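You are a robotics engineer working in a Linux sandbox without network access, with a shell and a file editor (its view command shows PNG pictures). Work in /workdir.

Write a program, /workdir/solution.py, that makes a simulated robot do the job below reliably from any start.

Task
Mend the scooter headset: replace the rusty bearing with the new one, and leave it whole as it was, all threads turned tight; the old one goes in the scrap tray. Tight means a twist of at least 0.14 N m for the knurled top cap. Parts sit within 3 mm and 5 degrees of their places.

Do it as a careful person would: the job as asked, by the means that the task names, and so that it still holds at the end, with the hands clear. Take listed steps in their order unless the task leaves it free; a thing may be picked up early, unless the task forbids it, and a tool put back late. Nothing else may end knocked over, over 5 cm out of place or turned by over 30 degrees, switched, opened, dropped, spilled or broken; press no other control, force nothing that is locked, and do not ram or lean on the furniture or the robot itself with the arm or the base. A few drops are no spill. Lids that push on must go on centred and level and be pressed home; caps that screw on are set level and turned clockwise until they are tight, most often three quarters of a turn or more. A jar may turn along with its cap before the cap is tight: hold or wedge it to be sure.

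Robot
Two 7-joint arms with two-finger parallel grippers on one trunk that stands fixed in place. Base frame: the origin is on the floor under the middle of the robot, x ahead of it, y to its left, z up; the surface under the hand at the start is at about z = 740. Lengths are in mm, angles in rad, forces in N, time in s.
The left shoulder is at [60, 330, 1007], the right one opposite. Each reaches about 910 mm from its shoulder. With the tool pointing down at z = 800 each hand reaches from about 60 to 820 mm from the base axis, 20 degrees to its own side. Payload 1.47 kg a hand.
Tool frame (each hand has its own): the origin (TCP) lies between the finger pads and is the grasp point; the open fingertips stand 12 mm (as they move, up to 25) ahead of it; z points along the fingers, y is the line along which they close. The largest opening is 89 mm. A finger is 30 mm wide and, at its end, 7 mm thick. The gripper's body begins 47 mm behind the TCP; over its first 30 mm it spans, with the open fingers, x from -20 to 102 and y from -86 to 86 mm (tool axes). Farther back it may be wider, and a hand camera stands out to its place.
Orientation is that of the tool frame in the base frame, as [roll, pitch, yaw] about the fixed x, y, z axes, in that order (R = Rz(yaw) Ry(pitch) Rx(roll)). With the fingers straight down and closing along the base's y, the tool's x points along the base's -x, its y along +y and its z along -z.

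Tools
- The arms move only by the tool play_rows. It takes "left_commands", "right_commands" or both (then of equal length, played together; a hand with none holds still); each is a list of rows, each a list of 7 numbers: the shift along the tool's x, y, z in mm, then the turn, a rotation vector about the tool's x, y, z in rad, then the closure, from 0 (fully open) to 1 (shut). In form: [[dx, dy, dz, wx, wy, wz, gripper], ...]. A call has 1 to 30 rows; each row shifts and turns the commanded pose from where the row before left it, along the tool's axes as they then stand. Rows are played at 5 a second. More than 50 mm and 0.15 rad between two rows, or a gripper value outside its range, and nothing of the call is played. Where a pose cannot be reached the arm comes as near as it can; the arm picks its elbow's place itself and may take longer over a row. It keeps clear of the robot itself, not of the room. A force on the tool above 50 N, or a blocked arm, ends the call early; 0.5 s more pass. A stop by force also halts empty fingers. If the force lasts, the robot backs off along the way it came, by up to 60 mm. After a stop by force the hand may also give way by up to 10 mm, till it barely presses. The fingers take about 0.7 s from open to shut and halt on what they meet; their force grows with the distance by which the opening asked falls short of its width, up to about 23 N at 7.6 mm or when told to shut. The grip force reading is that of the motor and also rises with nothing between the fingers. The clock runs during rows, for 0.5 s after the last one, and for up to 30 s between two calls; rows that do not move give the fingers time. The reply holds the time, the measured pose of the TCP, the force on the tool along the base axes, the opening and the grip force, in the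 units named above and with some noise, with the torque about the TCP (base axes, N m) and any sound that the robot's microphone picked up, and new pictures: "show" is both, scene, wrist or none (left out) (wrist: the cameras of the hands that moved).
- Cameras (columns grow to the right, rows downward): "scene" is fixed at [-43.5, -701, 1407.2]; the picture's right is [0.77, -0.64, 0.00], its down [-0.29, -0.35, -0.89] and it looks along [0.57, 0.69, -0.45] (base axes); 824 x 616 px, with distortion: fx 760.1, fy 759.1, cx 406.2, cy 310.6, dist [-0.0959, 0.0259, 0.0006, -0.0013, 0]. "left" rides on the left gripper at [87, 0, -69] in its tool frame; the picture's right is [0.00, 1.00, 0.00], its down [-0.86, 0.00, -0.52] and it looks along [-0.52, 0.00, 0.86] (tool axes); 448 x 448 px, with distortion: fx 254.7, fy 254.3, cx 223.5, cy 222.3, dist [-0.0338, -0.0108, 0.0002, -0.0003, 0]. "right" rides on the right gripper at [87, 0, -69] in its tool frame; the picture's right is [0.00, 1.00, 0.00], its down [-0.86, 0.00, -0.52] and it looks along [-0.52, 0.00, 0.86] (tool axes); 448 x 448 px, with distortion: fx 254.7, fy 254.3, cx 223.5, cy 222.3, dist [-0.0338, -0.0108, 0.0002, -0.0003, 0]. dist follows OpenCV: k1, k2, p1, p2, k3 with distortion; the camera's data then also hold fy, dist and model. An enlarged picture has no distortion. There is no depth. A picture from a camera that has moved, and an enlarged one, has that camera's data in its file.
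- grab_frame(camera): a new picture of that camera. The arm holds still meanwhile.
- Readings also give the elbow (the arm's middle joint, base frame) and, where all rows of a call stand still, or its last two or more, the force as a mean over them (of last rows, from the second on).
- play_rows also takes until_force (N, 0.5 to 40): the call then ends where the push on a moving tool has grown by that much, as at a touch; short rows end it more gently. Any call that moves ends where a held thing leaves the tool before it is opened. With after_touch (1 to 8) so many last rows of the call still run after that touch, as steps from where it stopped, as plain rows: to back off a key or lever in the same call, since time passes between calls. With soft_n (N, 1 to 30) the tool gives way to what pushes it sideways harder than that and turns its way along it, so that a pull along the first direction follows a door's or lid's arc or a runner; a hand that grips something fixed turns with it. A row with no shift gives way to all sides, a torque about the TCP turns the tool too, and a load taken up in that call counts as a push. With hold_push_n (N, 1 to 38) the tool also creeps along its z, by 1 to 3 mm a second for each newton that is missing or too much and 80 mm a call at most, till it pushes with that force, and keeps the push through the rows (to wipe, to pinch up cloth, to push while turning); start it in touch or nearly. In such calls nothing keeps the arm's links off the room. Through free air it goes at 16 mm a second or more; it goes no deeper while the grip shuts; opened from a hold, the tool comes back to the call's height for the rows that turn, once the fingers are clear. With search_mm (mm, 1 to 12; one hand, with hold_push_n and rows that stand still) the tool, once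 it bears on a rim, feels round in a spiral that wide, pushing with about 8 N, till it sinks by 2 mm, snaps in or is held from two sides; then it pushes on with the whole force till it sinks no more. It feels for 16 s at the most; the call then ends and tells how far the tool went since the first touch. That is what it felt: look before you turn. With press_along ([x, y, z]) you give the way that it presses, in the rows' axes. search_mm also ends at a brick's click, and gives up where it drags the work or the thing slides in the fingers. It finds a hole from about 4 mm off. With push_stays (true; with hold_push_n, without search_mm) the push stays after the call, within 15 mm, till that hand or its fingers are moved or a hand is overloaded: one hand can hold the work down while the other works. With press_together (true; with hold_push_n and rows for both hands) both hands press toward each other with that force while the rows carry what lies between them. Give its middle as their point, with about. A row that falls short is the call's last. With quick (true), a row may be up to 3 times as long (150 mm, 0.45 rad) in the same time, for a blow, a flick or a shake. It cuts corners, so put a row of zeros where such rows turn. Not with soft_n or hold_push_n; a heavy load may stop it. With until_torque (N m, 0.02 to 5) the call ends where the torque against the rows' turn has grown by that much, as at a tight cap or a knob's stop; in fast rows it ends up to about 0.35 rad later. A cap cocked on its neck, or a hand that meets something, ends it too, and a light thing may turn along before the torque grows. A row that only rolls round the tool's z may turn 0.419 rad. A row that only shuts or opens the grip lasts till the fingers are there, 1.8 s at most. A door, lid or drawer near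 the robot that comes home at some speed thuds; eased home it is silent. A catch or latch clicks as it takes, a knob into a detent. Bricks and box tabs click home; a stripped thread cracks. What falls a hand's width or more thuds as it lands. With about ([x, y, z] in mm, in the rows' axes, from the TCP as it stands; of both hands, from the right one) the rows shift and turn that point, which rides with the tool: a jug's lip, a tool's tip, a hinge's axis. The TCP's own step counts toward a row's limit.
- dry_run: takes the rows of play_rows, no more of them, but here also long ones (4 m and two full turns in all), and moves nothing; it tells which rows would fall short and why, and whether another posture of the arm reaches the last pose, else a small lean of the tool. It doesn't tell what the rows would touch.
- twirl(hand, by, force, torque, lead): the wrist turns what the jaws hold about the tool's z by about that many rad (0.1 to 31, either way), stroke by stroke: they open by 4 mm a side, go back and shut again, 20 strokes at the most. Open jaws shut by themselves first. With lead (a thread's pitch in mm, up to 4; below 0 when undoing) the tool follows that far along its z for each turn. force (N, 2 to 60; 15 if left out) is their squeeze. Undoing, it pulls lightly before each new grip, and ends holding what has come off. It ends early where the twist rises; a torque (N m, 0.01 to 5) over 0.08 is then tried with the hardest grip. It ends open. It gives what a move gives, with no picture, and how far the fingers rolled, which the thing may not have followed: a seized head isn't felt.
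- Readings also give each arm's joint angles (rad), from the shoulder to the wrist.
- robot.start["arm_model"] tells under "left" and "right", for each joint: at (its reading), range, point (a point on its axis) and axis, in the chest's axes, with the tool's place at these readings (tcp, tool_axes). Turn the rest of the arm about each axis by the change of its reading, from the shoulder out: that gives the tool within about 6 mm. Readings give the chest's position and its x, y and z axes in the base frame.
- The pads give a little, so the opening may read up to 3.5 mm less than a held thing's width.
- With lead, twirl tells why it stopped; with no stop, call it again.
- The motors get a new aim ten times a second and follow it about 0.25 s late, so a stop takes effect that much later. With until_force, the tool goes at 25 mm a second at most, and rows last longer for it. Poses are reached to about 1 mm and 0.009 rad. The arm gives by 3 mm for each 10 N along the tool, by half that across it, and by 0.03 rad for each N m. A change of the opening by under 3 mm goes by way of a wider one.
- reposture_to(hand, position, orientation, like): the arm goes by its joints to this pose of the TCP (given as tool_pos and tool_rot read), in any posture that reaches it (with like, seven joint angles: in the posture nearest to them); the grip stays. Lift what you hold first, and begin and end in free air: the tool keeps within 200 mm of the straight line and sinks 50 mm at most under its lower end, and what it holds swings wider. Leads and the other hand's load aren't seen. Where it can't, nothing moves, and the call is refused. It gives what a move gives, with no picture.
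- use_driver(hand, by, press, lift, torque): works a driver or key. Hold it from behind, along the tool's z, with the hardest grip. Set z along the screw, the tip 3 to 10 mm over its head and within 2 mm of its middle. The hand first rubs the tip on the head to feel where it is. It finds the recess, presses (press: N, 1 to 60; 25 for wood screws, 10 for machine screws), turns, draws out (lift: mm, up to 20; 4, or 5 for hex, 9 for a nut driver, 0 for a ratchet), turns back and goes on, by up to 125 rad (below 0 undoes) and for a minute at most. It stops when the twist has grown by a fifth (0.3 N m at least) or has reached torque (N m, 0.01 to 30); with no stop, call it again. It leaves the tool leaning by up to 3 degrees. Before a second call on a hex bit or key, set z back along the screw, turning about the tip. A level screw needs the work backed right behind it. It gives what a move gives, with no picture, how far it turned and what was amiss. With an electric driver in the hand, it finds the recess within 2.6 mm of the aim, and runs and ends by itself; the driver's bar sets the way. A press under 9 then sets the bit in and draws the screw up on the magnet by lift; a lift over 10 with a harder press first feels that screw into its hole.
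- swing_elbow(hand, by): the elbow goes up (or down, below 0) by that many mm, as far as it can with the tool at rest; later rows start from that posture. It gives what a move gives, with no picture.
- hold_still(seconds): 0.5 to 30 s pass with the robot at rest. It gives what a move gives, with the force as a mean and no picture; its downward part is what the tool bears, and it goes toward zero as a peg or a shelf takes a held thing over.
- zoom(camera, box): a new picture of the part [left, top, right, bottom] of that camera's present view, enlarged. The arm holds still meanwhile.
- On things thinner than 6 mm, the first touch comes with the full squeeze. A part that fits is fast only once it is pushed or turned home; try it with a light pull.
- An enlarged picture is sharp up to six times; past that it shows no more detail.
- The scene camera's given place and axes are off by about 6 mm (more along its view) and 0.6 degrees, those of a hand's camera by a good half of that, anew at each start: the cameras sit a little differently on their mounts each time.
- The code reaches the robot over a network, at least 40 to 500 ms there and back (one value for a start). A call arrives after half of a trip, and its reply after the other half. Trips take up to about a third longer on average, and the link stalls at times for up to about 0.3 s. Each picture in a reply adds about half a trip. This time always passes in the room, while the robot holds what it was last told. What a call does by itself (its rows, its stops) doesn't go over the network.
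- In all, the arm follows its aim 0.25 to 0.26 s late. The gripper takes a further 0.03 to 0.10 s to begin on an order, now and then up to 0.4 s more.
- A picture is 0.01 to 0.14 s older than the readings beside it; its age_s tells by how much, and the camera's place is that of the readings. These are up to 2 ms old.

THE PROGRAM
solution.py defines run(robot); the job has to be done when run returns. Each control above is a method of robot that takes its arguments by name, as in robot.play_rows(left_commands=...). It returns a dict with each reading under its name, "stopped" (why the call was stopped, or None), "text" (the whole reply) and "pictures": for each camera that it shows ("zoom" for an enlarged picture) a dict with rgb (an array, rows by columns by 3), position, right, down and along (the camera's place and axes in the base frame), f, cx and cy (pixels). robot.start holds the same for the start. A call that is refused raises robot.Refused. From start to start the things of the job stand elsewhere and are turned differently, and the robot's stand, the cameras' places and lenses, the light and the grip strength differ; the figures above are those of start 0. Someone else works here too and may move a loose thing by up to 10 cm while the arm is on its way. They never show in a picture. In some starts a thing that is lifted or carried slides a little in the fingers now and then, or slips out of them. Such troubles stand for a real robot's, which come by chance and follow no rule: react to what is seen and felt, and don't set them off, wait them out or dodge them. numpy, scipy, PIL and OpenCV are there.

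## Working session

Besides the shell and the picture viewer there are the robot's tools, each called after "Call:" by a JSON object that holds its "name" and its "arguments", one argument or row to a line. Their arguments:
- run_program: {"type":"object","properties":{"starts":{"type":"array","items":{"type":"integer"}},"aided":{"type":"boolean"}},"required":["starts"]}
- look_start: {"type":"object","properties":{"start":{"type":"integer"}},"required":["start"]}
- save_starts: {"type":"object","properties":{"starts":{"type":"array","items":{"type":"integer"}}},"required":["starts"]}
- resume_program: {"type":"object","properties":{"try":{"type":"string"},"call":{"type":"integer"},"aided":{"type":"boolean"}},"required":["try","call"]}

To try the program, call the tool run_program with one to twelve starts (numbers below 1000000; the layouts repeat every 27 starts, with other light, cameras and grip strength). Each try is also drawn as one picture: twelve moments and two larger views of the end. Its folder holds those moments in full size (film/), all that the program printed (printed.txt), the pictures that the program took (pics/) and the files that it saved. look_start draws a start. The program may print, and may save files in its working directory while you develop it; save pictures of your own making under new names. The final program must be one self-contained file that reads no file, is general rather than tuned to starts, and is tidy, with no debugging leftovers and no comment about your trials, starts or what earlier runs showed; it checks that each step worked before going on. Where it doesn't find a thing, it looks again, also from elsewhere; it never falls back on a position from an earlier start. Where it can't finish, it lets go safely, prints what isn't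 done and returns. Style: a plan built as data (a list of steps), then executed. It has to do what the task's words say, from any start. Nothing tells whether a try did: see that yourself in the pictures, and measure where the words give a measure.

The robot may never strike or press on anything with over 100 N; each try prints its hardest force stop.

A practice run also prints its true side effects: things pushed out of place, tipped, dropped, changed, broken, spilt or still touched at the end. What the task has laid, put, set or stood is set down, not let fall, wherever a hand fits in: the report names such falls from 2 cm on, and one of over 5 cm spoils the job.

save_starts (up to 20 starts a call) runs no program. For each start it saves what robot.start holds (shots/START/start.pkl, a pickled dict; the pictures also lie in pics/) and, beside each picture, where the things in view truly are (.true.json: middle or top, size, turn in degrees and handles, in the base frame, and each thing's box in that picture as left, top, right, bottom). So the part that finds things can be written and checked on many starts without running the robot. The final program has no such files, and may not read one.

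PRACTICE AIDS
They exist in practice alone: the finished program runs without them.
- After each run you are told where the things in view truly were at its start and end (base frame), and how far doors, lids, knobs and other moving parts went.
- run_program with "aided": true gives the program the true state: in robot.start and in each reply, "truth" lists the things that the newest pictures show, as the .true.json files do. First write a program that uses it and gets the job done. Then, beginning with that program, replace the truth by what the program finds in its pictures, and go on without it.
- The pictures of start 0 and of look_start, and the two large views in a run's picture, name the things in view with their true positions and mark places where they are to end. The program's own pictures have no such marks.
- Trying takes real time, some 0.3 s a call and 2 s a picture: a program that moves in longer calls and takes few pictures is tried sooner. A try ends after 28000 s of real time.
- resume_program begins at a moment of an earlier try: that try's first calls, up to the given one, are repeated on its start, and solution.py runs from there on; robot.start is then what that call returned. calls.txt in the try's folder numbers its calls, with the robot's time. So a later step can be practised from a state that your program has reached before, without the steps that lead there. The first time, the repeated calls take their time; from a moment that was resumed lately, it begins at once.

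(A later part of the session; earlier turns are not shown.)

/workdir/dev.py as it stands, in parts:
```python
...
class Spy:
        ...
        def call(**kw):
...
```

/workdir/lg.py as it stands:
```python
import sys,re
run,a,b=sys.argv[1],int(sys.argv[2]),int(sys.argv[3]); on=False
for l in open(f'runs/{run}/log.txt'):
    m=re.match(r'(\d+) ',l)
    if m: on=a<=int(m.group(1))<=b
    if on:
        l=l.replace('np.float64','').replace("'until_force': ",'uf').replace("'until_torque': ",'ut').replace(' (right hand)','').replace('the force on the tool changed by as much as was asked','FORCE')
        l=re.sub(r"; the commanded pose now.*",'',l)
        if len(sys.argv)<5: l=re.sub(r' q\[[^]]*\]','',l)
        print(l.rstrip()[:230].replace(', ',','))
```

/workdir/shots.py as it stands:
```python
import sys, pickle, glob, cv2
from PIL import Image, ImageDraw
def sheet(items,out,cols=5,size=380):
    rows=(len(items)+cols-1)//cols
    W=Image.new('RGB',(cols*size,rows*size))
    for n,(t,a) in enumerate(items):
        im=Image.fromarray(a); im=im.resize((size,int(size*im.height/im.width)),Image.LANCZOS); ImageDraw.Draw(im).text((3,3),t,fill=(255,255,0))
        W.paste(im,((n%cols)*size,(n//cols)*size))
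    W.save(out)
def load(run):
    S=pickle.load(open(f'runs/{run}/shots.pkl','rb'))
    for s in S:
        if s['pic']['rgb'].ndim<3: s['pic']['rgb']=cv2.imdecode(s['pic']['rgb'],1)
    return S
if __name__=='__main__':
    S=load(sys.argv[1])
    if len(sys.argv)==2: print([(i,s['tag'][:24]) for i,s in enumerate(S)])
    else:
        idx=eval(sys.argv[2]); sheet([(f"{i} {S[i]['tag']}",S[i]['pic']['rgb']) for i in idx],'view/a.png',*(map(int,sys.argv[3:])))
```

Call:
{"name": "run_program", "arguments": {
  "starts": [100,101,102,103,104,105,106,107,108,109,110,111],
  "aided": true
}}

```text
start 100: the program ran to its end; ended at 904 s after 553 calls; force stops 0; side effects: none; picture: runs/021_start100/film.png
truly, at the start (base frame, mm): new bearing middle [361.0, 216.0, 766.0], turned -90.0 degrees; black dust cover middle [521.0, 66.0, 993.0], turned -90.0 degrees; gold headset spacer middle [521.0, 66.0, 1004.0], turned -90.0 degrees; purple headset spacer middle [521.0, 66.0, 1013.0], turned -90.0 degrees; orange bar clamp middle [521.0, 61.0, 1038.0], turned -90.0 degrees; knurled top cap middle [521.0, 66.0, 1059.0], turned -90.0 degrees; rusty bearing middle [521.0, 66.0, 981.0], turned -90.0 degrees; scrap tray top [481.0, 244.0, 756.0], turned -14.0 degrees; teal scooter middle [521.0, -144.0, 906.0], turned -90.0 degrees
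truly, at the end (base frame, mm): new bearing middle [375.0, 93.0, 773.0], turned -96.0 degrees; blue centring ring middle [373.0, -234.0, 756.0], turned -91.0 degrees; black dust cover middle [372.0, 146.0, 757.0], turned -91.0 degrees; gold headset spacer middle [372.0, -34.0, 757.0], turned -91.0 degrees; purple headset spacer middle [372.0, -94.0, 757.0], turned -90.0 degrees; orange bar clamp middle [373.0, -159.0, 772.0], turned -91.0 degrees; knurled top cap middle [372.0, 326.0, 765.0], turned 16.0 degrees; rusty bearing middle [481.0, 245.0, 760.0], turned -159.0 degrees; scrap tray top [481.0, 244.0, 756.0], turned -14.0 degrees; teal scooter middle [521.0, -143.0, 906.0], turned -90.0 degrees
  INJECT call 197 gold spacer at [138.5, 1.1, 49.3]
  ! call 197 t360.1 carry_down<put_aside:gold: the gold spacer slipped in the fingers
  INJECT call 309 new bearing at [139.8, -130.3, 331.0]
  ! call 309 t547.4 bring:new<fit:new: the new bearing slipped in the fingers
    locate 314-324 new bearing [150.1,-132.6,4.5] tilt 0 sure False; miss [1.0,0.8,-8.4] {'size': [42.0,42.0,9.0],'tilt': 28,'foot_top_z': [748.0,783.0]}
  ! call 330 t573.9 pick_up:new<take:new: the new bearing slipped in the fingers
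  ! call 332 t576.5 lay_down:new<recover:new: the arm fell short of its aim
  ! call 406 t681.5 locate:new<_told:new: the new bearing is not to be found
    truth [375.0, 93.0, 773.0]
  ! call 478 t788.3 locate:new<_told:new: the new bearing is not to be found
    truth [375.0, 93.0, 773.0]
  ! call 550 t895.2 locate:new<_told:new: the new bearing is not to be found
    truth [375.0, 93.0, 773.0]
Stopped because the new bearing is not to be found. Not done: fit the new bearing; fit the centring ring; fit the dust cover; fit the gold spacer; fit the purple spacer; fit the bar clamp; cap
calls 553 pics 102 t 903.7

start 101: the program ran to its end; ended at 415 s after 217 calls; force stops 0; side effects: none; picture: runs/021_start101/film.png
truly, at the start (base frame, mm): new bearing middle [461.0, 116.0, 766.0], turned -90.0 degrees; black dust cover middle [621.0, -34.0, 993.0], turned -90.0 degrees; gold headset spacer middle [621.0, -34.0, 1004.0], turned -90.0 degrees; purple headset spacer middle [621.0, -34.0, 1013.0], turned -90.0 degrees; orange bar clamp middle [621.0, -39.0, 1038.0], turned -90.0 degrees; knurled top cap middle [621.0, -34.0, 1059.0], turned -90.0 degrees; rusty bearing middle [621.0, -34.0, 981.0], turned -90.0 degrees; scrap tray top [583.0, 139.0, 756.0], turned 42.0 degrees
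truly, at the end (base frame, mm): new bearing middle [461.0, 116.0, 766.0], turned -90.0 degrees; black dust cover middle [621.0, -34.0, 993.0], turned -90.0 degrees; gold headset spacer middle [621.0, -34.0, 1004.0], turned -90.0 degrees; purple headset spacer middle [621.0, -34.0, 1014.0], turned -90.0 degrees; orange bar clamp middle [537.0, 3.0, 771.0], turned -14.0 degrees; knurled top cap middle [478.0, 230.0, 765.0], turned 24.0 degrees; rusty bearing middle [621.0, -34.0, 981.0], turned -90.0 degrees; scrap tray top [583.0, 139.0, 756.0], turned 42.0 degrees; teal scooter middle [621.0, -244.0, 906.0], turned -90.0 degrees
  INJECT call 163 bar clamp at [140.4, 1.1, 242.3]
  ! call 163 t311.7 carry_down<put_aside:bar: the bar clamp slipped in the fingers
    locate 165-172 bar clamp [90.6,-36.7,20.0] tilt 90 sure False; miss [-4.6,0.6,0.3] {'size': [53.0,40.0,40.0],'tilt': 90,'foot_top_z': [743.0,798.0]}
  ! call 172 t327.2 pick_up:bar<take:bar: the bar clamp is out of reach
    locate 174-182 bar clamp [90.6,-36.3,20.0] tilt 90 sure False; miss [-4.6,0.2,0.3] {'size': [53.0,40.0,40.0],'tilt': 90,'foot_top_z': [743.0,798.0]}
  ! call 182 t346.3 pick_up:bar<take:bar: the bar clamp is out of reach
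    locate 184-192 bar clamp [90.7,-36.7,20.0] tilt 90 sure False; miss [-4.7,0.6,0.3] {'size': [53.0,40.0,40.0],'tilt': 90,'foot_top_z': [743.0,798.0]}
  ! call 192 t365.2 pick_up:bar<take:bar: the bar clamp is out of reach
    locate 194-202 bar clamp [90.6,-36.5,20.0] tilt 90 sure False; miss [-4.5,0.4,0.3] {'size': [53.0,40.0,40.0],'tilt': 90,'foot_top_z': [743.0,798.0]}
  ! call 202 t384.2 pick_up:bar<take:bar: the bar clamp is out of reach
    locate 204-212 bar clamp [90.6,-36.5,20.0] tilt 90 sure False; miss [-4.5,0.4,0.3] {'size': [53.0,40.0,40.0],'tilt': 90,'foot_top_z': [743.0,798.0]}
  ! call 212 t403.2 pick_up:bar<take:bar: the bar clamp is out of reach
Stopped because the bar clamp is out of reach. Not done: take off the bar clamp; take off the purple spacer; take off the gold spacer; take off the dust cover; take off the centring ring; put the rusty bearing in the scrap tray; fit the new bearing; fit the centring ring; fit the dust cover; fit the gold spacer; fit the purple spacer; fit the bar clamp; cap
calls 217 pics 26 t 414.6

start 102: the program ran to its end; ended at 928 s after 549 calls; force stops 0; side effects: none; picture: runs/021_start102/film.png
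truly, at the start (base frame, mm): new bearing middle [461.0, 116.0, 766.0], turned -90.0 degrees; black dust cover middle [621.0, -34.0, 993.0], turned -90.0 degrees; gold headset spacer middle [621.0, -34.0, 1004.0], turned -90.0 degrees; purple headset spacer middle [621.0, -34.0, 1013.0], turned -90.0 degrees; orange bar clamp middle [621.0, -39.0, 1038.0], turned -90.0 degrees; knurled top cap middle [621.0, -34.0, 1059.0], turned -90.0 degrees; rusty bearing middle [621.0, -34.0, 981.0], turned -90.0 degrees; scrap tray top [582.0, 136.0, 756.0], turned -69.0 degrees
truly, at the end (base frame, mm): new bearing middle [461.0, 116.0, 766.0], turned -90.0 degrees; black dust cover middle [622.0, -33.0, 993.0], turned -90.0 degrees; gold headset spacer middle [621.0, -33.0, 1004.0], turned -87.0 degrees; purple headset spacer middle [476.0, -195.0, 757.0], turned -91.0 degrees; orange bar clamp middle [473.0, -260.0, 772.0], turned -90.0 degrees; knurled top cap middle [471.0, 225.0, 765.0], turned 26.0 degrees; rusty bearing middle [621.0, -33.0, 981.0], turned -90.0 degrees; scrap tray top [582.0, 136.0, 756.0], turned -69.0 degrees; teal scooter middle [621.0, -243.0, 906.0], turned -90.0 degrees
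  INJECT call 127 top cap at [139.7, -2.2, 277.2]
  ! call 127 t256.7 carry_down<put_aside:top: the top cap slipped in the fingers
  INJECT call 227 gold spacer at [1.6, 0.7, 357.8]
  ! call 227 t413.4 carry_down<put_aside:gold: the gold spacer slipped in the fingers
  ! call 291 t508.2 locate:gold<_told:gold: the gold spacer is not to be found
    truth [621.0, -33.0, 1004.0]
  ! call 359 t614.0 locate:gold<_told:gold: the gold spacer is not to be found
    truth [621.0, -33.0, 1004.0]
  ! call 412 t697.1 locate:gold<_told:gold: the gold spacer is not to be found
    truth [621.0, -33.0, 1004.0]
  ! call 476 t810.7 locate:gold<_told:gold: the gold spacer is not to be found
    truth [621.0, -33.0, 1004.0]
  ! call 544 t917.5 locate:gold<_told:gold: the gold spacer is not to be found
    truth [621.0, -33.0, 1004.0]
Stopped because the gold spacer is not to be found. Not done: take off the gold spacer; take off the dust cover; take off the centring ring; put the rusty bearing in the scrap tray; fit the new bearing; fit the centring ring; fit the dust cover; fit the gold spacer; fit the purple spacer; fit the bar clamp; cap
calls 549 pics 121 t 928.2

start 103: the program ran to its end; ended at 896 s after 582 calls; force stops 0; side effects: none; picture: runs/021_start103/film.png
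truly, at the start (base frame, mm): new bearing middle [411.0, 116.0, 766.0], turned -90.0 degrees; black dust cover middle [571.0, -34.0, 993.0], turned -90.0 degrees; gold headset spacer middle [571.0, -34.0, 1004.0], turned -90.0 degrees; purple headset spacer middle [571.0, -34.0, 1013.0], turned -90.0 degrees; orange bar clamp middle [571.0, -39.0, 1038.0], turned -90.0 degrees; knurled top cap middle [571.0, -33.0, 1059.0], turned -90.0 degrees; rusty bearing middle [571.0, -34.0, 981.0], turned -90.0 degrees; scrap tray top [553.0, 122.0, 756.0], turned -83.0 degrees; teal scooter middle [571.0, -244.0, 906.0], turned -90.0 degrees
truly, at the end (base frame, mm): new bearing middle [571.0, -33.0, 981.0], turned -90.0 degrees; black dust cover middle [571.0, -33.0, 993.0], turned -89.0 degrees; gold headset spacer middle [572.0, -34.0, 1003.0], turned -89.0 degrees; purple headset spacer middle [571.0, -33.0, 1013.0], turned -89.0 degrees; orange bar clamp middle [571.0, -39.0, 1038.0], turned -90.0 degrees; knurled top cap middle [572.0, -33.0, 1064.0], turned -35.0 degrees; rusty bearing middle [553.0, 122.0, 760.0], turned -171.0 degrees; scrap tray top [553.0, 122.0, 756.0], turned -83.0 degrees; teal scooter middle [571.0, -243.0, 906.0], turned -90.0 degrees
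  INJECT call 122 top cap at [139.9, -0.3, 49.9]
  ! call 122 t237.1 carry_down<put_aside:top: the top cap slipped in the fingers
  INJECT call 372 dust cover at [105.6, -0.3, 331.1]
  ! call 372 t616.9 bring:dust<fit:dust: the dust cover slipped in the fingers
  INJECT call 455 purple spacer at [139.8, -1.1, 154.2]
  ! call 455 t728.8 bring:purple<fit:purple: the purple spacer slipped in the fingers
  INJECT call 514 bar clamp at [140.2, 0.1, 195.4]
  ! call 514 t807.1 bring:bar<fit:bar: the bar clamp slipped in the fingers
The headset is mended.
calls 582 pics 79 t 895.7

start 104: the program ran to its end; ended at 1077 s after 726 calls; force stops 0; side effects: none; picture: runs/021_start104/film.png
truly, at the start (base frame, mm): new bearing middle [461.0, 116.0, 766.0], turned -90.0 degrees; black dust cover middle [621.0, -34.0, 993.0], turned -90.0 degrees; gold headset spacer middle [621.0, -34.0, 1004.0], turned -90.0 degrees; purple headset spacer middle [621.0, -34.0, 1013.0], turned -90.0 degrees; orange bar clamp middle [621.0, -39.0, 1038.0], turned -90.0 degrees; knurled top cap middle [621.0, -33.0, 1059.0], turned -90.0 degrees; rusty bearing middle [621.0, -34.0, 981.0], turned -90.0 degrees; scrap tray top [606.0, 176.0, 756.0], turned 90.0 degrees
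truly, at the end (base frame, mm): new bearing middle [621.0, -34.0, 981.0], turned -94.0 degrees; black dust cover middle [621.0, -33.0, 993.0], turned -89.0 degrees; gold headset spacer middle [621.0, -34.0, 1004.0], turned -89.0 degrees; purple headset spacer middle [621.0, -34.0, 1013.0], turned -90.0 degrees; orange bar clamp middle [621.0, -40.0, 1038.0], turned -90.0 degrees; knurled top cap middle [621.0, -34.0, 1064.0], turned -51.0 degrees; rusty bearing middle [607.0, 176.0, 760.0], turned -170.0 degrees; scrap tray top [606.0, 176.0, 756.0], turned 90.0 degrees; teal scooter middle [621.0, -244.0, 906.0], turned -90.0 degrees
  INJECT call 125 top cap at [148.3, -222.6, 69.7]
  ! call 125 t246.9 lay_down:top<put_aside:top: the top cap slipped in the fingers
    locate 127-137 top cap [138.7,-202.0,17.7] tilt 41 sure False; miss [3.3,2.7,5.5] {'size': [38.0,38.0,26.0],'tilt': 41,'foot_top_z': [736.0,791.0]}
    locate 149-153 top cap [145.1,7.4,17.7] tilt 41 sure False; miss [1.2,-2.7,5.5] {'size': [38.0,38.0,26.0],'tilt': 41,'foot_top_z': [736.0,791.0]}
  INJECT call 433 gold spacer at [141.8, -0.3, 260.6]
  ! call 433 t732.7 bring:gold<fit:gold: the gold spacer slipped in the fingers
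  ! call 457 t762.8 pick_up:gold<take:gold: the gold spacer slipped in the fingers
  ! call 528 t863.2 bring:bar<fit:bar: the bar clamp slipped in the fingers
  INJECT call 554 bar clamp at [140.0, 0.3, 339.0]
  ! call 554 t896.7 bring:bar<fit:bar: the bar clamp slipped in the fingers
    locate 559-569 bar clamp [104.3,-42.3,20.0] tilt 90 sure False; miss [-5.9,-0.4,0.7] {'size': [53.0,40.0,40.0],'tilt': 90,'foot_top_z': [743.0,798.0]}
  ! call 637 t930.2 lay_down:bar<pick_up:bar: there is no room for the bar clamp
    locate 643-647 bar clamp [156.2,1.0,20.0] tilt 90 sure False; miss [-5.5,-1.0,1.7] {'size': [53.0,40.0,40.0],'tilt': 90,'foot_top_z': [743.0,798.0]}
The headset is mended.
calls 726 pics 85 t 1077.4

start 105: the program ran to its end; ended at 1059 s after 543 calls; force stops 0; side effects: none; picture: runs/021_start105/film.png
truly, at the start (base frame, mm): new bearing middle [411.0, 166.0, 766.0], turned -90.0 degrees; black dust cover middle [571.0, 16.0, 993.0], turned -90.0 degrees; gold headset spacer middle [571.0, 16.0, 1004.0], turned -90.0 degrees; purple headset spacer middle [571.0, 16.0, 1013.0], turned -90.0 degrees; orange bar clamp middle [571.0, 11.0, 1038.0], turned -90.0 degrees; knurled top cap middle [571.0, 16.0, 1059.0], turned -90.0 degrees; rusty bearing middle [571.0, 16.0, 981.0], turned -90.0 degrees; scrap tray top [418.0, -31.0, 756.0], turned 89.0 degrees; teal scooter middle [571.0, -194.0, 906.0], turned -90.0 degrees
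truly, at the end (base frame, mm): new bearing middle [571.0, 16.0, 981.0], turned -91.0 degrees; black dust cover middle [570.0, 16.0, 993.0], turned -92.0 degrees; gold headset spacer middle [570.0, 16.0, 1004.0], turned -90.0 degrees; purple headset spacer middle [570.0, 16.0, 1013.0], turned -92.0 degrees; orange bar clamp middle [570.0, 10.0, 1038.0], turned -90.0 degrees; knurled top cap middle [571.0, 16.0, 1064.0], turned -42.0 degrees; rusty bearing middle [418.0, -31.0, 760.0], turned -87.0 degrees; scrap tray top [418.0, -31.0, 756.0], turned 89.0 degrees; teal scooter middle [571.0, -194.0, 906.0], turned -90.0 degrees
  INJECT call 155 bar clamp at [150.0, -279.9, 49.8]
  ! call 155 t341.3 lay_down:bar<put_aside:bar: the bar clamp slipped in the fingers
  INJECT call 195 purple spacer at [140.7, -80.2, 195.0]
  ! call 195 t413.1 carry_down<put_aside:purple: the purple spacer slipped in the fingers
  INJECT call 256 dust cover at [148.9, 320.0, 70.0]
  ! call 256 t534.9 lay_down:dust<put_aside:dust: the dust cover slipped in the fingers
  INJECT call 344 new bearing at [140.3, -79.8, 155.5]
  ! call 344 t699.7 bring:new<fit:new: the new bearing slipped in the fingers
The headset is mended.
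calls 543 pics 75 t 1058.7

start 106: the program ran to its end; ended at 1140 s after 611 calls; force stops 0; side effects: none; picture: runs/021_start106/film.png
truly, at the start (base frame, mm): new bearing middle [311.0, 166.0, 766.0], turned -90.0 degrees; black dust cover middle [471.0, 16.0, 993.0], turned -90.0 degrees; gold headset spacer middle [471.0, 16.0, 1004.0], turned -90.0 degrees; purple headset spacer middle [471.0, 16.0, 1013.0], turned -90.0 degrees; orange bar clamp middle [471.0, 11.0, 1038.0], turned -90.0 degrees; knurled top cap middle [471.0, 16.0, 1059.0], turned -90.0 degrees; rusty bearing middle [471.0, 16.0, 981.0], turned -90.0 degrees; scrap tray top [300.0, 58.0, 756.0], turned -171.0 degrees; teal scooter middle [471.0, -194.0, 906.0], turned -90.0 degrees
truly, at the end (base frame, mm): new bearing middle [472.0, 16.0, 981.0], turned -100.0 degrees; black dust cover middle [471.0, 16.0, 993.0], turned -74.0 degrees; gold headset spacer middle [471.0, 16.0, 1003.0], turned -90.0 degrees; purple headset spacer middle [472.0, 16.0, 1013.0], turned -91.0 degrees; orange bar clamp middle [472.0, 10.0, 1038.0], turned -89.0 degrees; knurled top cap middle [471.0, 16.0, 1064.0], turned -35.0 degrees; rusty bearing middle [301.0, 58.0, 760.0], turned -90.0 degrees; scrap tray top [300.0, 58.0, 756.0], turned -171.0 degrees; teal scooter middle [471.0, -194.0, 906.0], turned -90.0 degrees
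  INJECT call 197 purple spacer at [150.1, 360.1, 70.3]
  ! call 197 t414.6 lay_down:purple<put_aside:purple: the purple spacer slipped in the fingers
  INJECT call 258 dust cover at [140.8, 59.3, 88.8]
  ! call 258 t533.0 carry_down<put_aside:dust: the dust cover slipped in the fingers
  INJECT call 428 gold spacer at [148.8, 419.6, 63.0]
  ! call 428 t838.2 bring:gold<fit:gold: the gold spacer slipped in the fingers
  INJECT call 509 purple spacer at [139.5, 61.6, 295.6]
  ! call 509 t974.2 bring:purple<fit:purple: the purple spacer slipped in the fingers
The headset is mended.
calls 611 pics 83 t 1139.9

start 107: the program ran to its end; ended at 823 s after 474 calls; force stops 0; side effects: none; picture: runs/021_start107/film.png
truly, at the start (base frame, mm): new bearing middle [361.0, 166.0, 766.0], turned -90.0 degrees; black dust cover middle [521.0, 16.0, 993.0], turned -90.0 degrees; gold headset spacer middle [521.0, 16.0, 1004.0], turned -90.0 degrees; purple headset spacer middle [521.0, 16.0, 1013.0], turned -90.0 degrees; orange bar clamp middle [521.0, 11.0, 1038.0], turned -90.0 degrees; knurled top cap middle [521.0, 16.0, 1059.0], turned -90.0 degrees; rusty bearing middle [521.0, 16.0, 981.0], turned -90.0 degrees; scrap tray top [479.0, 178.0, 756.0], turned 163.0 degrees; teal scooter middle [521.0, -194.0, 906.0], turned -90.0 degrees
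truly, at the end (base frame, mm): new bearing middle [361.0, 166.0, 766.0], turned -90.0 degrees; blue centring ring middle [383.0, -13.0, 756.0], turned -155.0 degrees; black dust cover middle [375.0, -326.0, 757.0], turned -89.0 degrees; gold headset spacer middle [371.0, 95.0, 757.0], turned -90.0 degrees; purple headset spacer middle [375.0, -105.0, 757.0], turned -86.0 degrees; orange bar clamp middle [374.0, -173.0, 772.0], turned -89.0 degrees; knurled top cap middle [376.0, -247.0, 765.0], turned 16.0 degrees; rusty bearing middle [520.0, 16.0, 981.0], turned -90.0 degrees; scrap tray top [479.0, 178.0, 756.0], turned 163.0 degrees; teal scooter middle [521.0, -194.0, 906.0], turned -90.0 degrees; repair board middle [446.0, -64.0, 787.0], turned -90.0 degrees; scrap tray middle [479.0, 178.0, 764.0], turned -17.0 degrees
  INJECT call 157 bar clamp at [138.9, -0.1, 126.1]
  ! call 157 t300.9 carry_down<put_aside:bar: the bar clamp slipped in the fingers
  INJECT call 194 purple spacer at [139.7, 1.4, 49.8]
  ! call 194 t360.0 carry_down<put_aside:purple: the purple spacer slipped in the fingers
  INJECT call 277 centring ring at [34.6, -0.3, 342.2]
  ! call 277 t503.2 carry_down<put_aside:centring: the centring ring slipped in the fingers
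  ! call 346 t603.6 locate:centring<_told:centring: the centring ring is not to be found
    truth [520.0, 17.0, 1055.0]
  ! call 399 t690.5 inspect<likely_places:centring: the arm fell short of its aim
    truth None
    locate 401-411 centring ring [172.0,-93.8,4.5] tilt 180 sure False; miss [0.4,-0.7,-5.5] {'size': [38.0,37.0,9.0],'tilt': 160,'foot_top_z': [749.0,776.0]}
  ! call 424 t737.2 lay_down:centring<pick_up:centring: the arm was stopped (stopped in row 30 (right hand): the arm was blocked (forearm on somet
    locate 430-438 centring ring [146.1,-19.7,4.5] tilt 180 sure False; miss [0.4,-0.4,0.5] {'size': [38.0,37.0,9.0],'tilt': 180,'foot_top_z': [752.0,761.0]}
    locate 444-452 centring ring [145.8,-19.7,4.5] tilt 180 sure False; miss [0.7,-0.4,0.5] {'size': [38.0,37.0,9.0],'tilt': 180,'foot_top_z': [752.0,761.0]}
  ! call 466 t820.6 ease_arm<locate:centring: the arm fell short of its aim
    truth [383.0, -13.0, 756.0]
  ! call 468 t821.7 ease_arm<locate:centring: the arm fell short of its aim
    truth [383.0, -13.0, 756.0]
  ! call 469 t821.7 withdraw: there is no clear way for the hand
  ! call 470 t821.7 withdraw: there is no clear way for the hand
  ! call 471 t821.7 withdraw: there is no clear way for the hand
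  ! call 472 t821.7 withdraw: there is no clear way for the hand
  ! call 473 t821.7 withdraw: there is no clear way for the hand
  ! call 474 t821.7 withdraw: there is no clear way for the hand
Stopped because the arm fell short of its aim. Not done: take off the centring ring; put the rusty bearing in the scrap tray; fit the new bearing; fit the centring ring; fit the dust cover; fit the gold spacer; fit the purple spacer; fit the bar clamp; cap
calls 474 pics 71 t 821.7

start 108: the program ran to its end; ended at 1179 s after 601 calls; force stops 0; side effects: none; picture: runs/021_start108/film.png
truly, at the start (base frame, mm): new bearing middle [311.0, 166.0, 766.0], turned -90.0 degrees; black dust cover middle [471.0, 16.0, 993.0], turned -90.0 degrees; gold headset spacer middle [471.0, 16.0, 1004.0], turned -90.0 degrees; purple headset spacer middle [471.0, 16.0, 1013.0], turned -90.0 degrees; orange bar clamp middle [471.0, 11.0, 1038.0], turned -90.0 degrees; knurled top cap middle [471.0, 16.0, 1059.0], turned -90.0 degrees; rusty bearing middle [471.0, 16.0, 981.0], turned -90.0 degrees; scrap tray top [450.0, 174.0, 756.0], turned -149.0 degrees; teal scooter middle [471.0, -194.0, 906.0], turned -90.0 degrees
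truly, at the end (base frame, mm): new bearing middle [471.0, 16.0, 981.0], turned -100.0 degrees; black dust cover middle [471.0, 17.0, 993.0], turned -90.0 degrees; gold headset spacer middle [471.0, 17.0, 1003.0], turned -73.0 degrees; purple headset spacer middle [471.0, 17.0, 1013.0], turned -90.0 degrees; orange bar clamp middle [471.0, 11.0, 1038.0], turned -90.0 degrees; knurled top cap middle [471.0, 16.0, 1064.0], turned -38.0 degrees; rusty bearing middle [450.0, 174.0, 760.0], turned 170.0 degrees; scrap tray top [450.0, 174.0, 756.0], turned -149.0 degrees; teal scooter middle [471.0, -194.0, 906.0], turned -90.0 degrees
  INJECT call 122 top cap at [150.8, -259.7, 49.5]
  ! call 122 t284.7 lay_down:top<put_aside:top: the top cap slipped in the fingers
  INJECT call 231 gold spacer at [140.1, 0.1, 266.5]
  ! call 231 t491.4 carry_down<put_aside:gold: the gold spacer slipped in the fingers
  INJECT call 510 bar clamp at [147.6, 187.8, 55.3]
  ! call 510 t1025.4 bring:bar<fit:bar: the bar clamp slipped in the fingers
The headset is mended.
calls 601 pics 75 t 1178.8

start 109: the program ran to its end; ended at 414 s after 219 calls; force stops 0; side effects: none; picture: runs/021_start109/film.png
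truly, at the start (base frame, mm): new bearing middle [361.0, 116.0, 766.0], turned -90.0 degrees; black dust cover middle [521.0, -34.0, 993.0], turned -90.0 degrees; gold headset spacer middle [521.0, -34.0, 1004.0], turned -90.0 degrees; purple headset spacer middle [521.0, -34.0, 1013.0], turned -90.0 degrees; orange bar clamp middle [521.0, -39.0, 1038.0], turned -90.0 degrees; knurled top cap middle [521.0, -34.0, 1059.0], turned -90.0 degrees; rusty bearing middle [521.0, -34.0, 981.0], turned -90.0 degrees; scrap tray top [478.0, 123.0, 756.0], turned -154.0 degrees; teal scooter middle [521.0, -244.0, 906.0], turned -90.0 degrees
truly, at the end (base frame, mm): new bearing middle [361.0, 116.0, 766.0], turned -90.0 degrees; black dust cover middle [521.0, -33.0, 993.0], turned -90.0 degrees; gold headset spacer middle [521.0, -33.0, 1004.0], turned -90.0 degrees; purple headset spacer middle [521.0, -33.0, 1014.0], turned -90.0 degrees; orange bar clamp middle [393.0, 166.0, 776.0], turned -23.0 degrees; knurled top cap middle [372.0, -291.0, 765.0], turned 25.0 degrees; rusty bearing middle [521.0, -33.0, 981.0], turned -90.0 degrees; scrap tray top [478.0, 123.0, 756.0], turned -153.0 degrees; teal scooter middle [521.0, -243.0, 906.0], turned -90.0 degrees
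  INJECT call 167 bar clamp at [148.2, -200.6, 70.0]
  ! call 167 t333.2 lay_down:bar<put_aside:bar: the bar clamp slipped in the fingers
    locate 169-176 bar clamp [129.3,-202.2,20.0] tilt 90 sure False; miss [-5.1,2.8,-4.1] {'size': [53.0,40.0,40.0],'tilt': 90,'foot_top_z': [744.0,808.0]}
  ! call 176 t344.8 pick_up:bar<take:bar: the bar clamp is out of reach
    locate 178-182 bar clamp [129.3,-202.3,20.0] tilt 90 sure False; miss [-5.2,2.9,-4.1] {'size': [53.0,40.0,40.0],'tilt': 90,'foot_top_z': [744.0,808.0]}
  ! call 182 t353.1 pick_up:bar<take:bar: the bar clamp is out of reach
    locate 184-188 bar clamp [129.4,-202.1,20.0] tilt 90 sure False; miss [-5.2,2.6,-4.1] {'size': [53.0,40.0,40.0],'tilt': 90,'foot_top_z': [744.0,808.0]}
    locate 194-202 bar clamp [129.5,-202.3,20.0] tilt 90 sure False; miss [-4.4,2.9,-4.1] {'size': [53.0,40.0,40.0],'tilt': 90,'foot_top_z': [744.0,808.0]}
  ! call 202 t386.2 pick_up:bar<take:bar: the bar clamp is out of reach
    locate 204-208 bar clamp [129.5,-202.3,20.0] tilt 90 sure False; miss [-4.4,2.8,-4.1] {'size': [53.0,40.0,40.0],'tilt': 90,'foot_top_z': [744.0,808.0]}
  ! call 208 t394.5 pick_up:bar<take:bar: the bar clamp is out of reach
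    locate 210-214 bar clamp [129.8,-202.3,20.0] tilt 90 sure False; miss [-4.7,2.8,-4.1] {'size': [53.0,40.0,40.0],'tilt': 90,'foot_top_z': [744.0,808.0]}
  ! call 214 t402.8 pick_up:bar<take:bar: the bar clamp is out of reach
Stopped because the bar clamp is out of reach. Not done: take off the bar clamp; take off the purple spacer; take off the gold spacer; take off the dust cover; take off the centring ring; put the rusty bearing in the scrap tray; fit the new bearing; fit the centring ring; fit the dust cover; fit the gold spacer; fit the purple spacer; fit the bar clamp; cap
calls 219 pics 27 t 414.0

start 110: the program ran to its end; ended at 712 s after 601 calls; force stops 0; side effects: none; picture: runs/021_start110/film.png
truly, at the start (base frame, mm): new bearing middle [311.0, 166.0, 766.0], turned -90.0 degrees; black dust cover middle [471.0, 16.0, 993.0], turned -90.0 degrees; gold headset spacer middle [471.0, 16.0, 1004.0], turned -90.0 degrees; purple headset spacer middle [471.0, 16.0, 1013.0], turned -90.0 degrees; orange bar clamp middle [471.0, 11.0, 1038.0], turned -90.0 degrees; knurled top cap middle [471.0, 16.0, 1059.0], turned -90.0 degrees; rusty bearing middle [471.0, 16.0, 981.0], turned -90.0 degrees; scrap tray top [467.0, 161.0, 756.0], turned 3.0 degrees; teal scooter middle [471.0, -194.0, 906.0], turned -90.0 degrees
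truly, at the end (base frame, mm): new bearing middle [311.0, 166.0, 766.0], turned -90.0 degrees; blue centring ring middle [322.0, -405.0, 756.0], turned -90.0 degrees; black dust cover middle [322.0, -63.0, 757.0], turned -90.0 degrees; gold headset spacer middle [325.0, -343.0, 757.0], turned -90.0 degrees; purple headset spacer middle [320.0, 94.0, 757.0], turned -90.0 degrees; orange bar clamp middle [322.0, -269.0, 772.0], turned -90.0 degrees; knurled top cap middle [318.0, 274.0, 765.0], turned 12.0 degrees; rusty bearing middle [484.0, 184.0, 760.0], turned 171.0 degrees; scrap tray top [467.0, 161.0, 756.0], turned 3.0 degrees; teal scooter middle [471.0, -194.0, 906.0], turned -90.0 degrees
  INJECT call 123 top cap at [138.3, 7.1, 49.5]
  ! call 123 t252.4 carry_down<put_aside:top: the top cap slipped in the fingers
    locate 125-135 top cap [137.5,12.9,17.7] tilt 41 sure False; miss [0.7,-3.8,5.5] {'size': [38.0,38.0,26.0],'tilt': 41,'foot_top_z': [741.0,787.0]}
  INJECT call 308 centring ring at [146.4, 152.4, 90.5]
  ! call 338 t617.4 scrap:rusty: the rusty bearing slipped in the fingers
  ! call 392 t627.8 pick_up:rusty<take:rusty: the rusty bearing is out of reach
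  ! call 443 t644.3 pick_up:rusty<take:rusty: the rusty bearing is out of reach
  ! call 494 t660.3 pick_up:rusty<take:rusty: the rusty bearing is out of reach
  ! call 545 t675.8 pick_up:rusty<take:rusty: the rusty bearing is out of reach
  ! call 596 t691.8 pick_up:rusty<take:rusty: the rusty bearing is out of reach
Stopped because the rusty bearing is out of reach. Not done: put the rusty bearing in the scrap tray; fit the new bearing; fit the centring ring; fit the dust cover; fit the gold spacer; fit the purple spacer; fit the bar clamp; cap
calls 601 pics 41 t 711.5

start 111: the program ran to its end; ended at 1023 s after 634 calls; force stops 0; side effects: rusty bearing was dropped, not set down; picture: runs/021_start111/film.png
truly, at the start (base frame, mm): new bearing middle [461.0, 116.0, 766.0], turned -90.0 degrees; black dust cover middle [621.0, -34.0, 993.0], turned -90.0 degrees; gold headset spacer middle [621.0, -34.0, 1004.0], turned -90.0 degrees; purple headset spacer middle [621.0, -34.0, 1013.0], turned -90.0 degrees; orange bar clamp middle [621.0, -39.0, 1038.0], turned -90.0 degrees; knurled top cap middle [621.0, -34.0, 1059.0], turned -90.0 degrees; rusty bearing middle [621.0, -34.0, 981.0], turned -90.0 degrees; scrap tray top [606.0, 176.0, 756.0], turned 90.0 degrees
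truly, at the end (base frame, mm): new bearing middle [461.0, 116.0, 766.0], turned -90.0 degrees; blue centring ring middle [475.0, -335.0, 756.0], turned -90.0 degrees; black dust cover middle [469.0, 45.0, 757.0], turned -89.0 degrees; gold headset spacer middle [474.0, -139.0, 757.0], turned -90.0 degrees; purple headset spacer middle [472.0, -196.0, 757.0], turned -87.0 degrees; orange bar clamp middle [473.0, -263.0, 772.0], turned -89.0 degrees; knurled top cap middle [469.0, 223.0, 765.0], turned 3.0 degrees; rusty bearing middle [471.0, -76.0, 756.0], turned 121.0 degrees; scrap tray top [474.0, 54.0, 770.0], turned 79.0 degrees; teal scooter middle [621.0, -244.0, 906.0], turned -90.0 degrees
  INJECT call 182 purple spacer at [140.1, 0.4, 230.3]
  ! call 182 t329.8 carry_down<put_aside:purple: the purple spacer slipped in the fingers
  INJECT call 243 dust cover at [139.8, 0.3, 165.1]
  ! call 243 t426.8 carry_down<put_aside:dust: the dust cover slipped in the fingers
  INJECT call 303 rusty bearing at [21.8, -71.3, 345.1]
  ! call 303 t527.3 scrap:rusty: the rusty bearing slipped in the fingers
  ! call 372 t625.9 locate:rusty<_told:rusty: the rusty bearing is not to be found
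    truth [612.0, 87.0, 756.0]
  ! call 472 t769.2 locate:rusty<_told:rusty: the rusty bearing is not to be found
    truth [613.0, 85.0, 756.0]
  ! call 566 t923.9 scrap:rusty: the rusty bearing did not come to stand in the tray
  ! call 598 t970.6 scrap:rusty: the rusty bearing did not come to stand in the tray
  ! call 625 t1006.6 scrap:rusty: the rusty bearing did not come to stand in the tray
Stopped because the rusty bearing did not come to stand in the tray. Not done: put the rusty bearing in the scrap tray; fit the new bearing; fit the centring ring; fit the dust cover; fit the gold spacer; fit the purple spacer; fit the bar clamp; cap
calls 634 pics 106 t 1022.8
```

```bash
cd /workdir; python3 lg.py 021_start100 324 345 | cut -c1-200; python3 shots.py 021_start100 | cut -c1-1500 | tr -d "'" | sed 's/inspect<//g' | cut -c700-1500
```

```text
324 PIC 41 inspect<locate:new
      spots new bearing [373.1,197.7,761.1]:0.56
      fit_circles [372.0,200.12,766.63] d[-1.1,2.4,5.6] share 0.40
      make_out new bearing [372.0,199.8,756.6] axis[0.0,0.0,1.0] lugsFalse sure False
    locate 314-324 new bearing [150.1,-132.6,4.5] tilt 0 sure False; miss [1.0,0.8,-8.4] {'size': [42.0,42.0,9.0],'tilt': 28,'foot_top_z': [748.0,783.0]}
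326 t567.2 pick_up:new<take:new 7  p[369.3,186.7,816.5] h79.9 w88.7 F[0.24,-0.1,-0.14] T-0.02
      option (423,[41.5,60.0,-15.0,18.0],[372.0,199.8,755.8],80,[-0.0,-0.0,-35.0],60) cpu 0.3
327 t568.6 pick_up:new<take:new 3  p[369.3,186.8,816.6] h79.9 w59.9 F[0.13,-0.21,-0.1] T0.0
328 t571.0 close_on:new<pick_up:new 6 {uf7} p[369.9,186.6,780.2] h80.0 w59.9 F[0.38,-0.1,-0.11] T0.01
329 t572.6 close_on:new<pick_up:new 3  p[364.5,186.2,781.7] h80.7 w41.2 F[-4.79,-3.13,3.61] T0.16
330 t573.9 pick_up:new<take:new 10 {uf12} p[373.9,183.8,792.5] h79.8 w10.1 F[9.4,-2.5,8.9] T-0.16 ["stopped in row 3: FORCE
!!! the new bearing slipped in the fingers
332 t576.5 lay_down:new<recover:new 8  p[363.6,56.1,821.5] h91.1 w8.8 F[-0.02,-0.41,-0.19] T0.0
!!! the arm fell short of its aim
334 t578.5 lay_down:new<recover:new 5  p[372.4,53.4,827.0] h90.1 w8.8 F[0.06,-0.05,-0.07] T0.02
      option (2,[41.5,60.0,-15.0,18.0],[372.2,67.2,750.2],90,[-0.0,-0.0,-51.9],None) cpu 0.2
335 t581.8 lay_down:new<recover:new 20 {uf2.5} p[372.8,54.9,793.6] h90.1 w8.8 F[1.1,-1.1,-0.6] T-0.02 ["stopped in row 13: FORCE
336 t582.8 lay_down:new<recover:new 2  p[372.4,54.2,793.4] h90.2 w8.8 F[-0.02,-0.34,0.18] T0.01
337 t584.4 lay_down:new<recover:new 3  p[372.4,54.2,793.5] h90.2 w26.5 F[-0.11,-0.23,0.15] T-0.01
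338 t586.4 lay_down:new<recover:new 6  p[372.1,54.2,837.7] h90.2 w26.5 F[0.02,-0.06,0.01] T-0.03
339 t588.0 locate:new<_told:new 3  p[372.2,54.2,837.8] h90.2 w89.0 F[-0.02,0.19,0.06] T0.03
341 t590.0 inspect<locate:new 6  p[372.3,70.2,820.8] h89.7 w89.0 F[0.2,0.12,-0.15] T-0.05
      option (16,[89.0,45.0,-15.0,0.0],[372.3,67.3,801.1],90,[0.0,0.0,0.0],None) cpu 0.1
342 PIC 42 inspect<locate:new
      spots new bearing
      make_out None
344 t593.0 inspect<likely_places:new 10  p[371.4,-22.7,941.9] h89.9 w89.0 F[-0.15,-0.37,0.31] T-0.01
      option (95,[89.0,45.0,-15.0,0.0],[372.3,-24.8,922.1],90,[0.0,0.0,0.0],None) cpu 0.1
345 PIC 43 inspect<likely_places:new
      spots new bearing
locate:dust), (29, shows_on_top:centring<pu), (30, locate:centring), (31, shows_on_top:rusty<pull_), (32, scrap:rusty), (33, see_in_hand:rusty<scrap:), (34, scrap:rusty), (35, scrap:rusty), (36, locate:new), (37, see_in_hand:new<take:new), (38, shows_on_top:new<recover), (39, locate:new), (40, likely_places:ne), (41, locate:new), (42, locate:new), (43, likely_places:ne), (44, likely_places:ne), (45, likely_places:ne), (46, likely_places:ne), (47, likely_places:ne), (48, likely_places:ne), (49, likely_places:ne), (50, l
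```

```bash
cd /workdir && cat > mix.py <<'E'
import sys
from shots import load,sheet
# python3 mix.py cols size RUN:idx,idx RUN:call@...   (c123 = first picture at or after that call)
items=[]
for a in sys.argv[3:]:
    run,idx=a.split(':'); S=load(run if '_' in run else run.replace('s','_start'))
    for i in idx.split(','):
        i=next(k for k,s in enumerate(S) if s['n']>=int(i[1:])) if i[0]=='c' else int(i)
        items.append((f"{run} {i} c{S[i]['n']} {S[i]['tag'][:26]}",S[i]['pic']['rgb']))
sheet(items,'view/a.png',int(sys.argv[1]),int(sys.argv[2]))
E
python3 mix.py 5 300 021s100:40,41,42,43 021s101:c172 021s102:c228 021s107:c278,c411 021s109:c176 021s110:c340 021s111:c306,c310,c314,c560,c590
```

```text
(no output)
```

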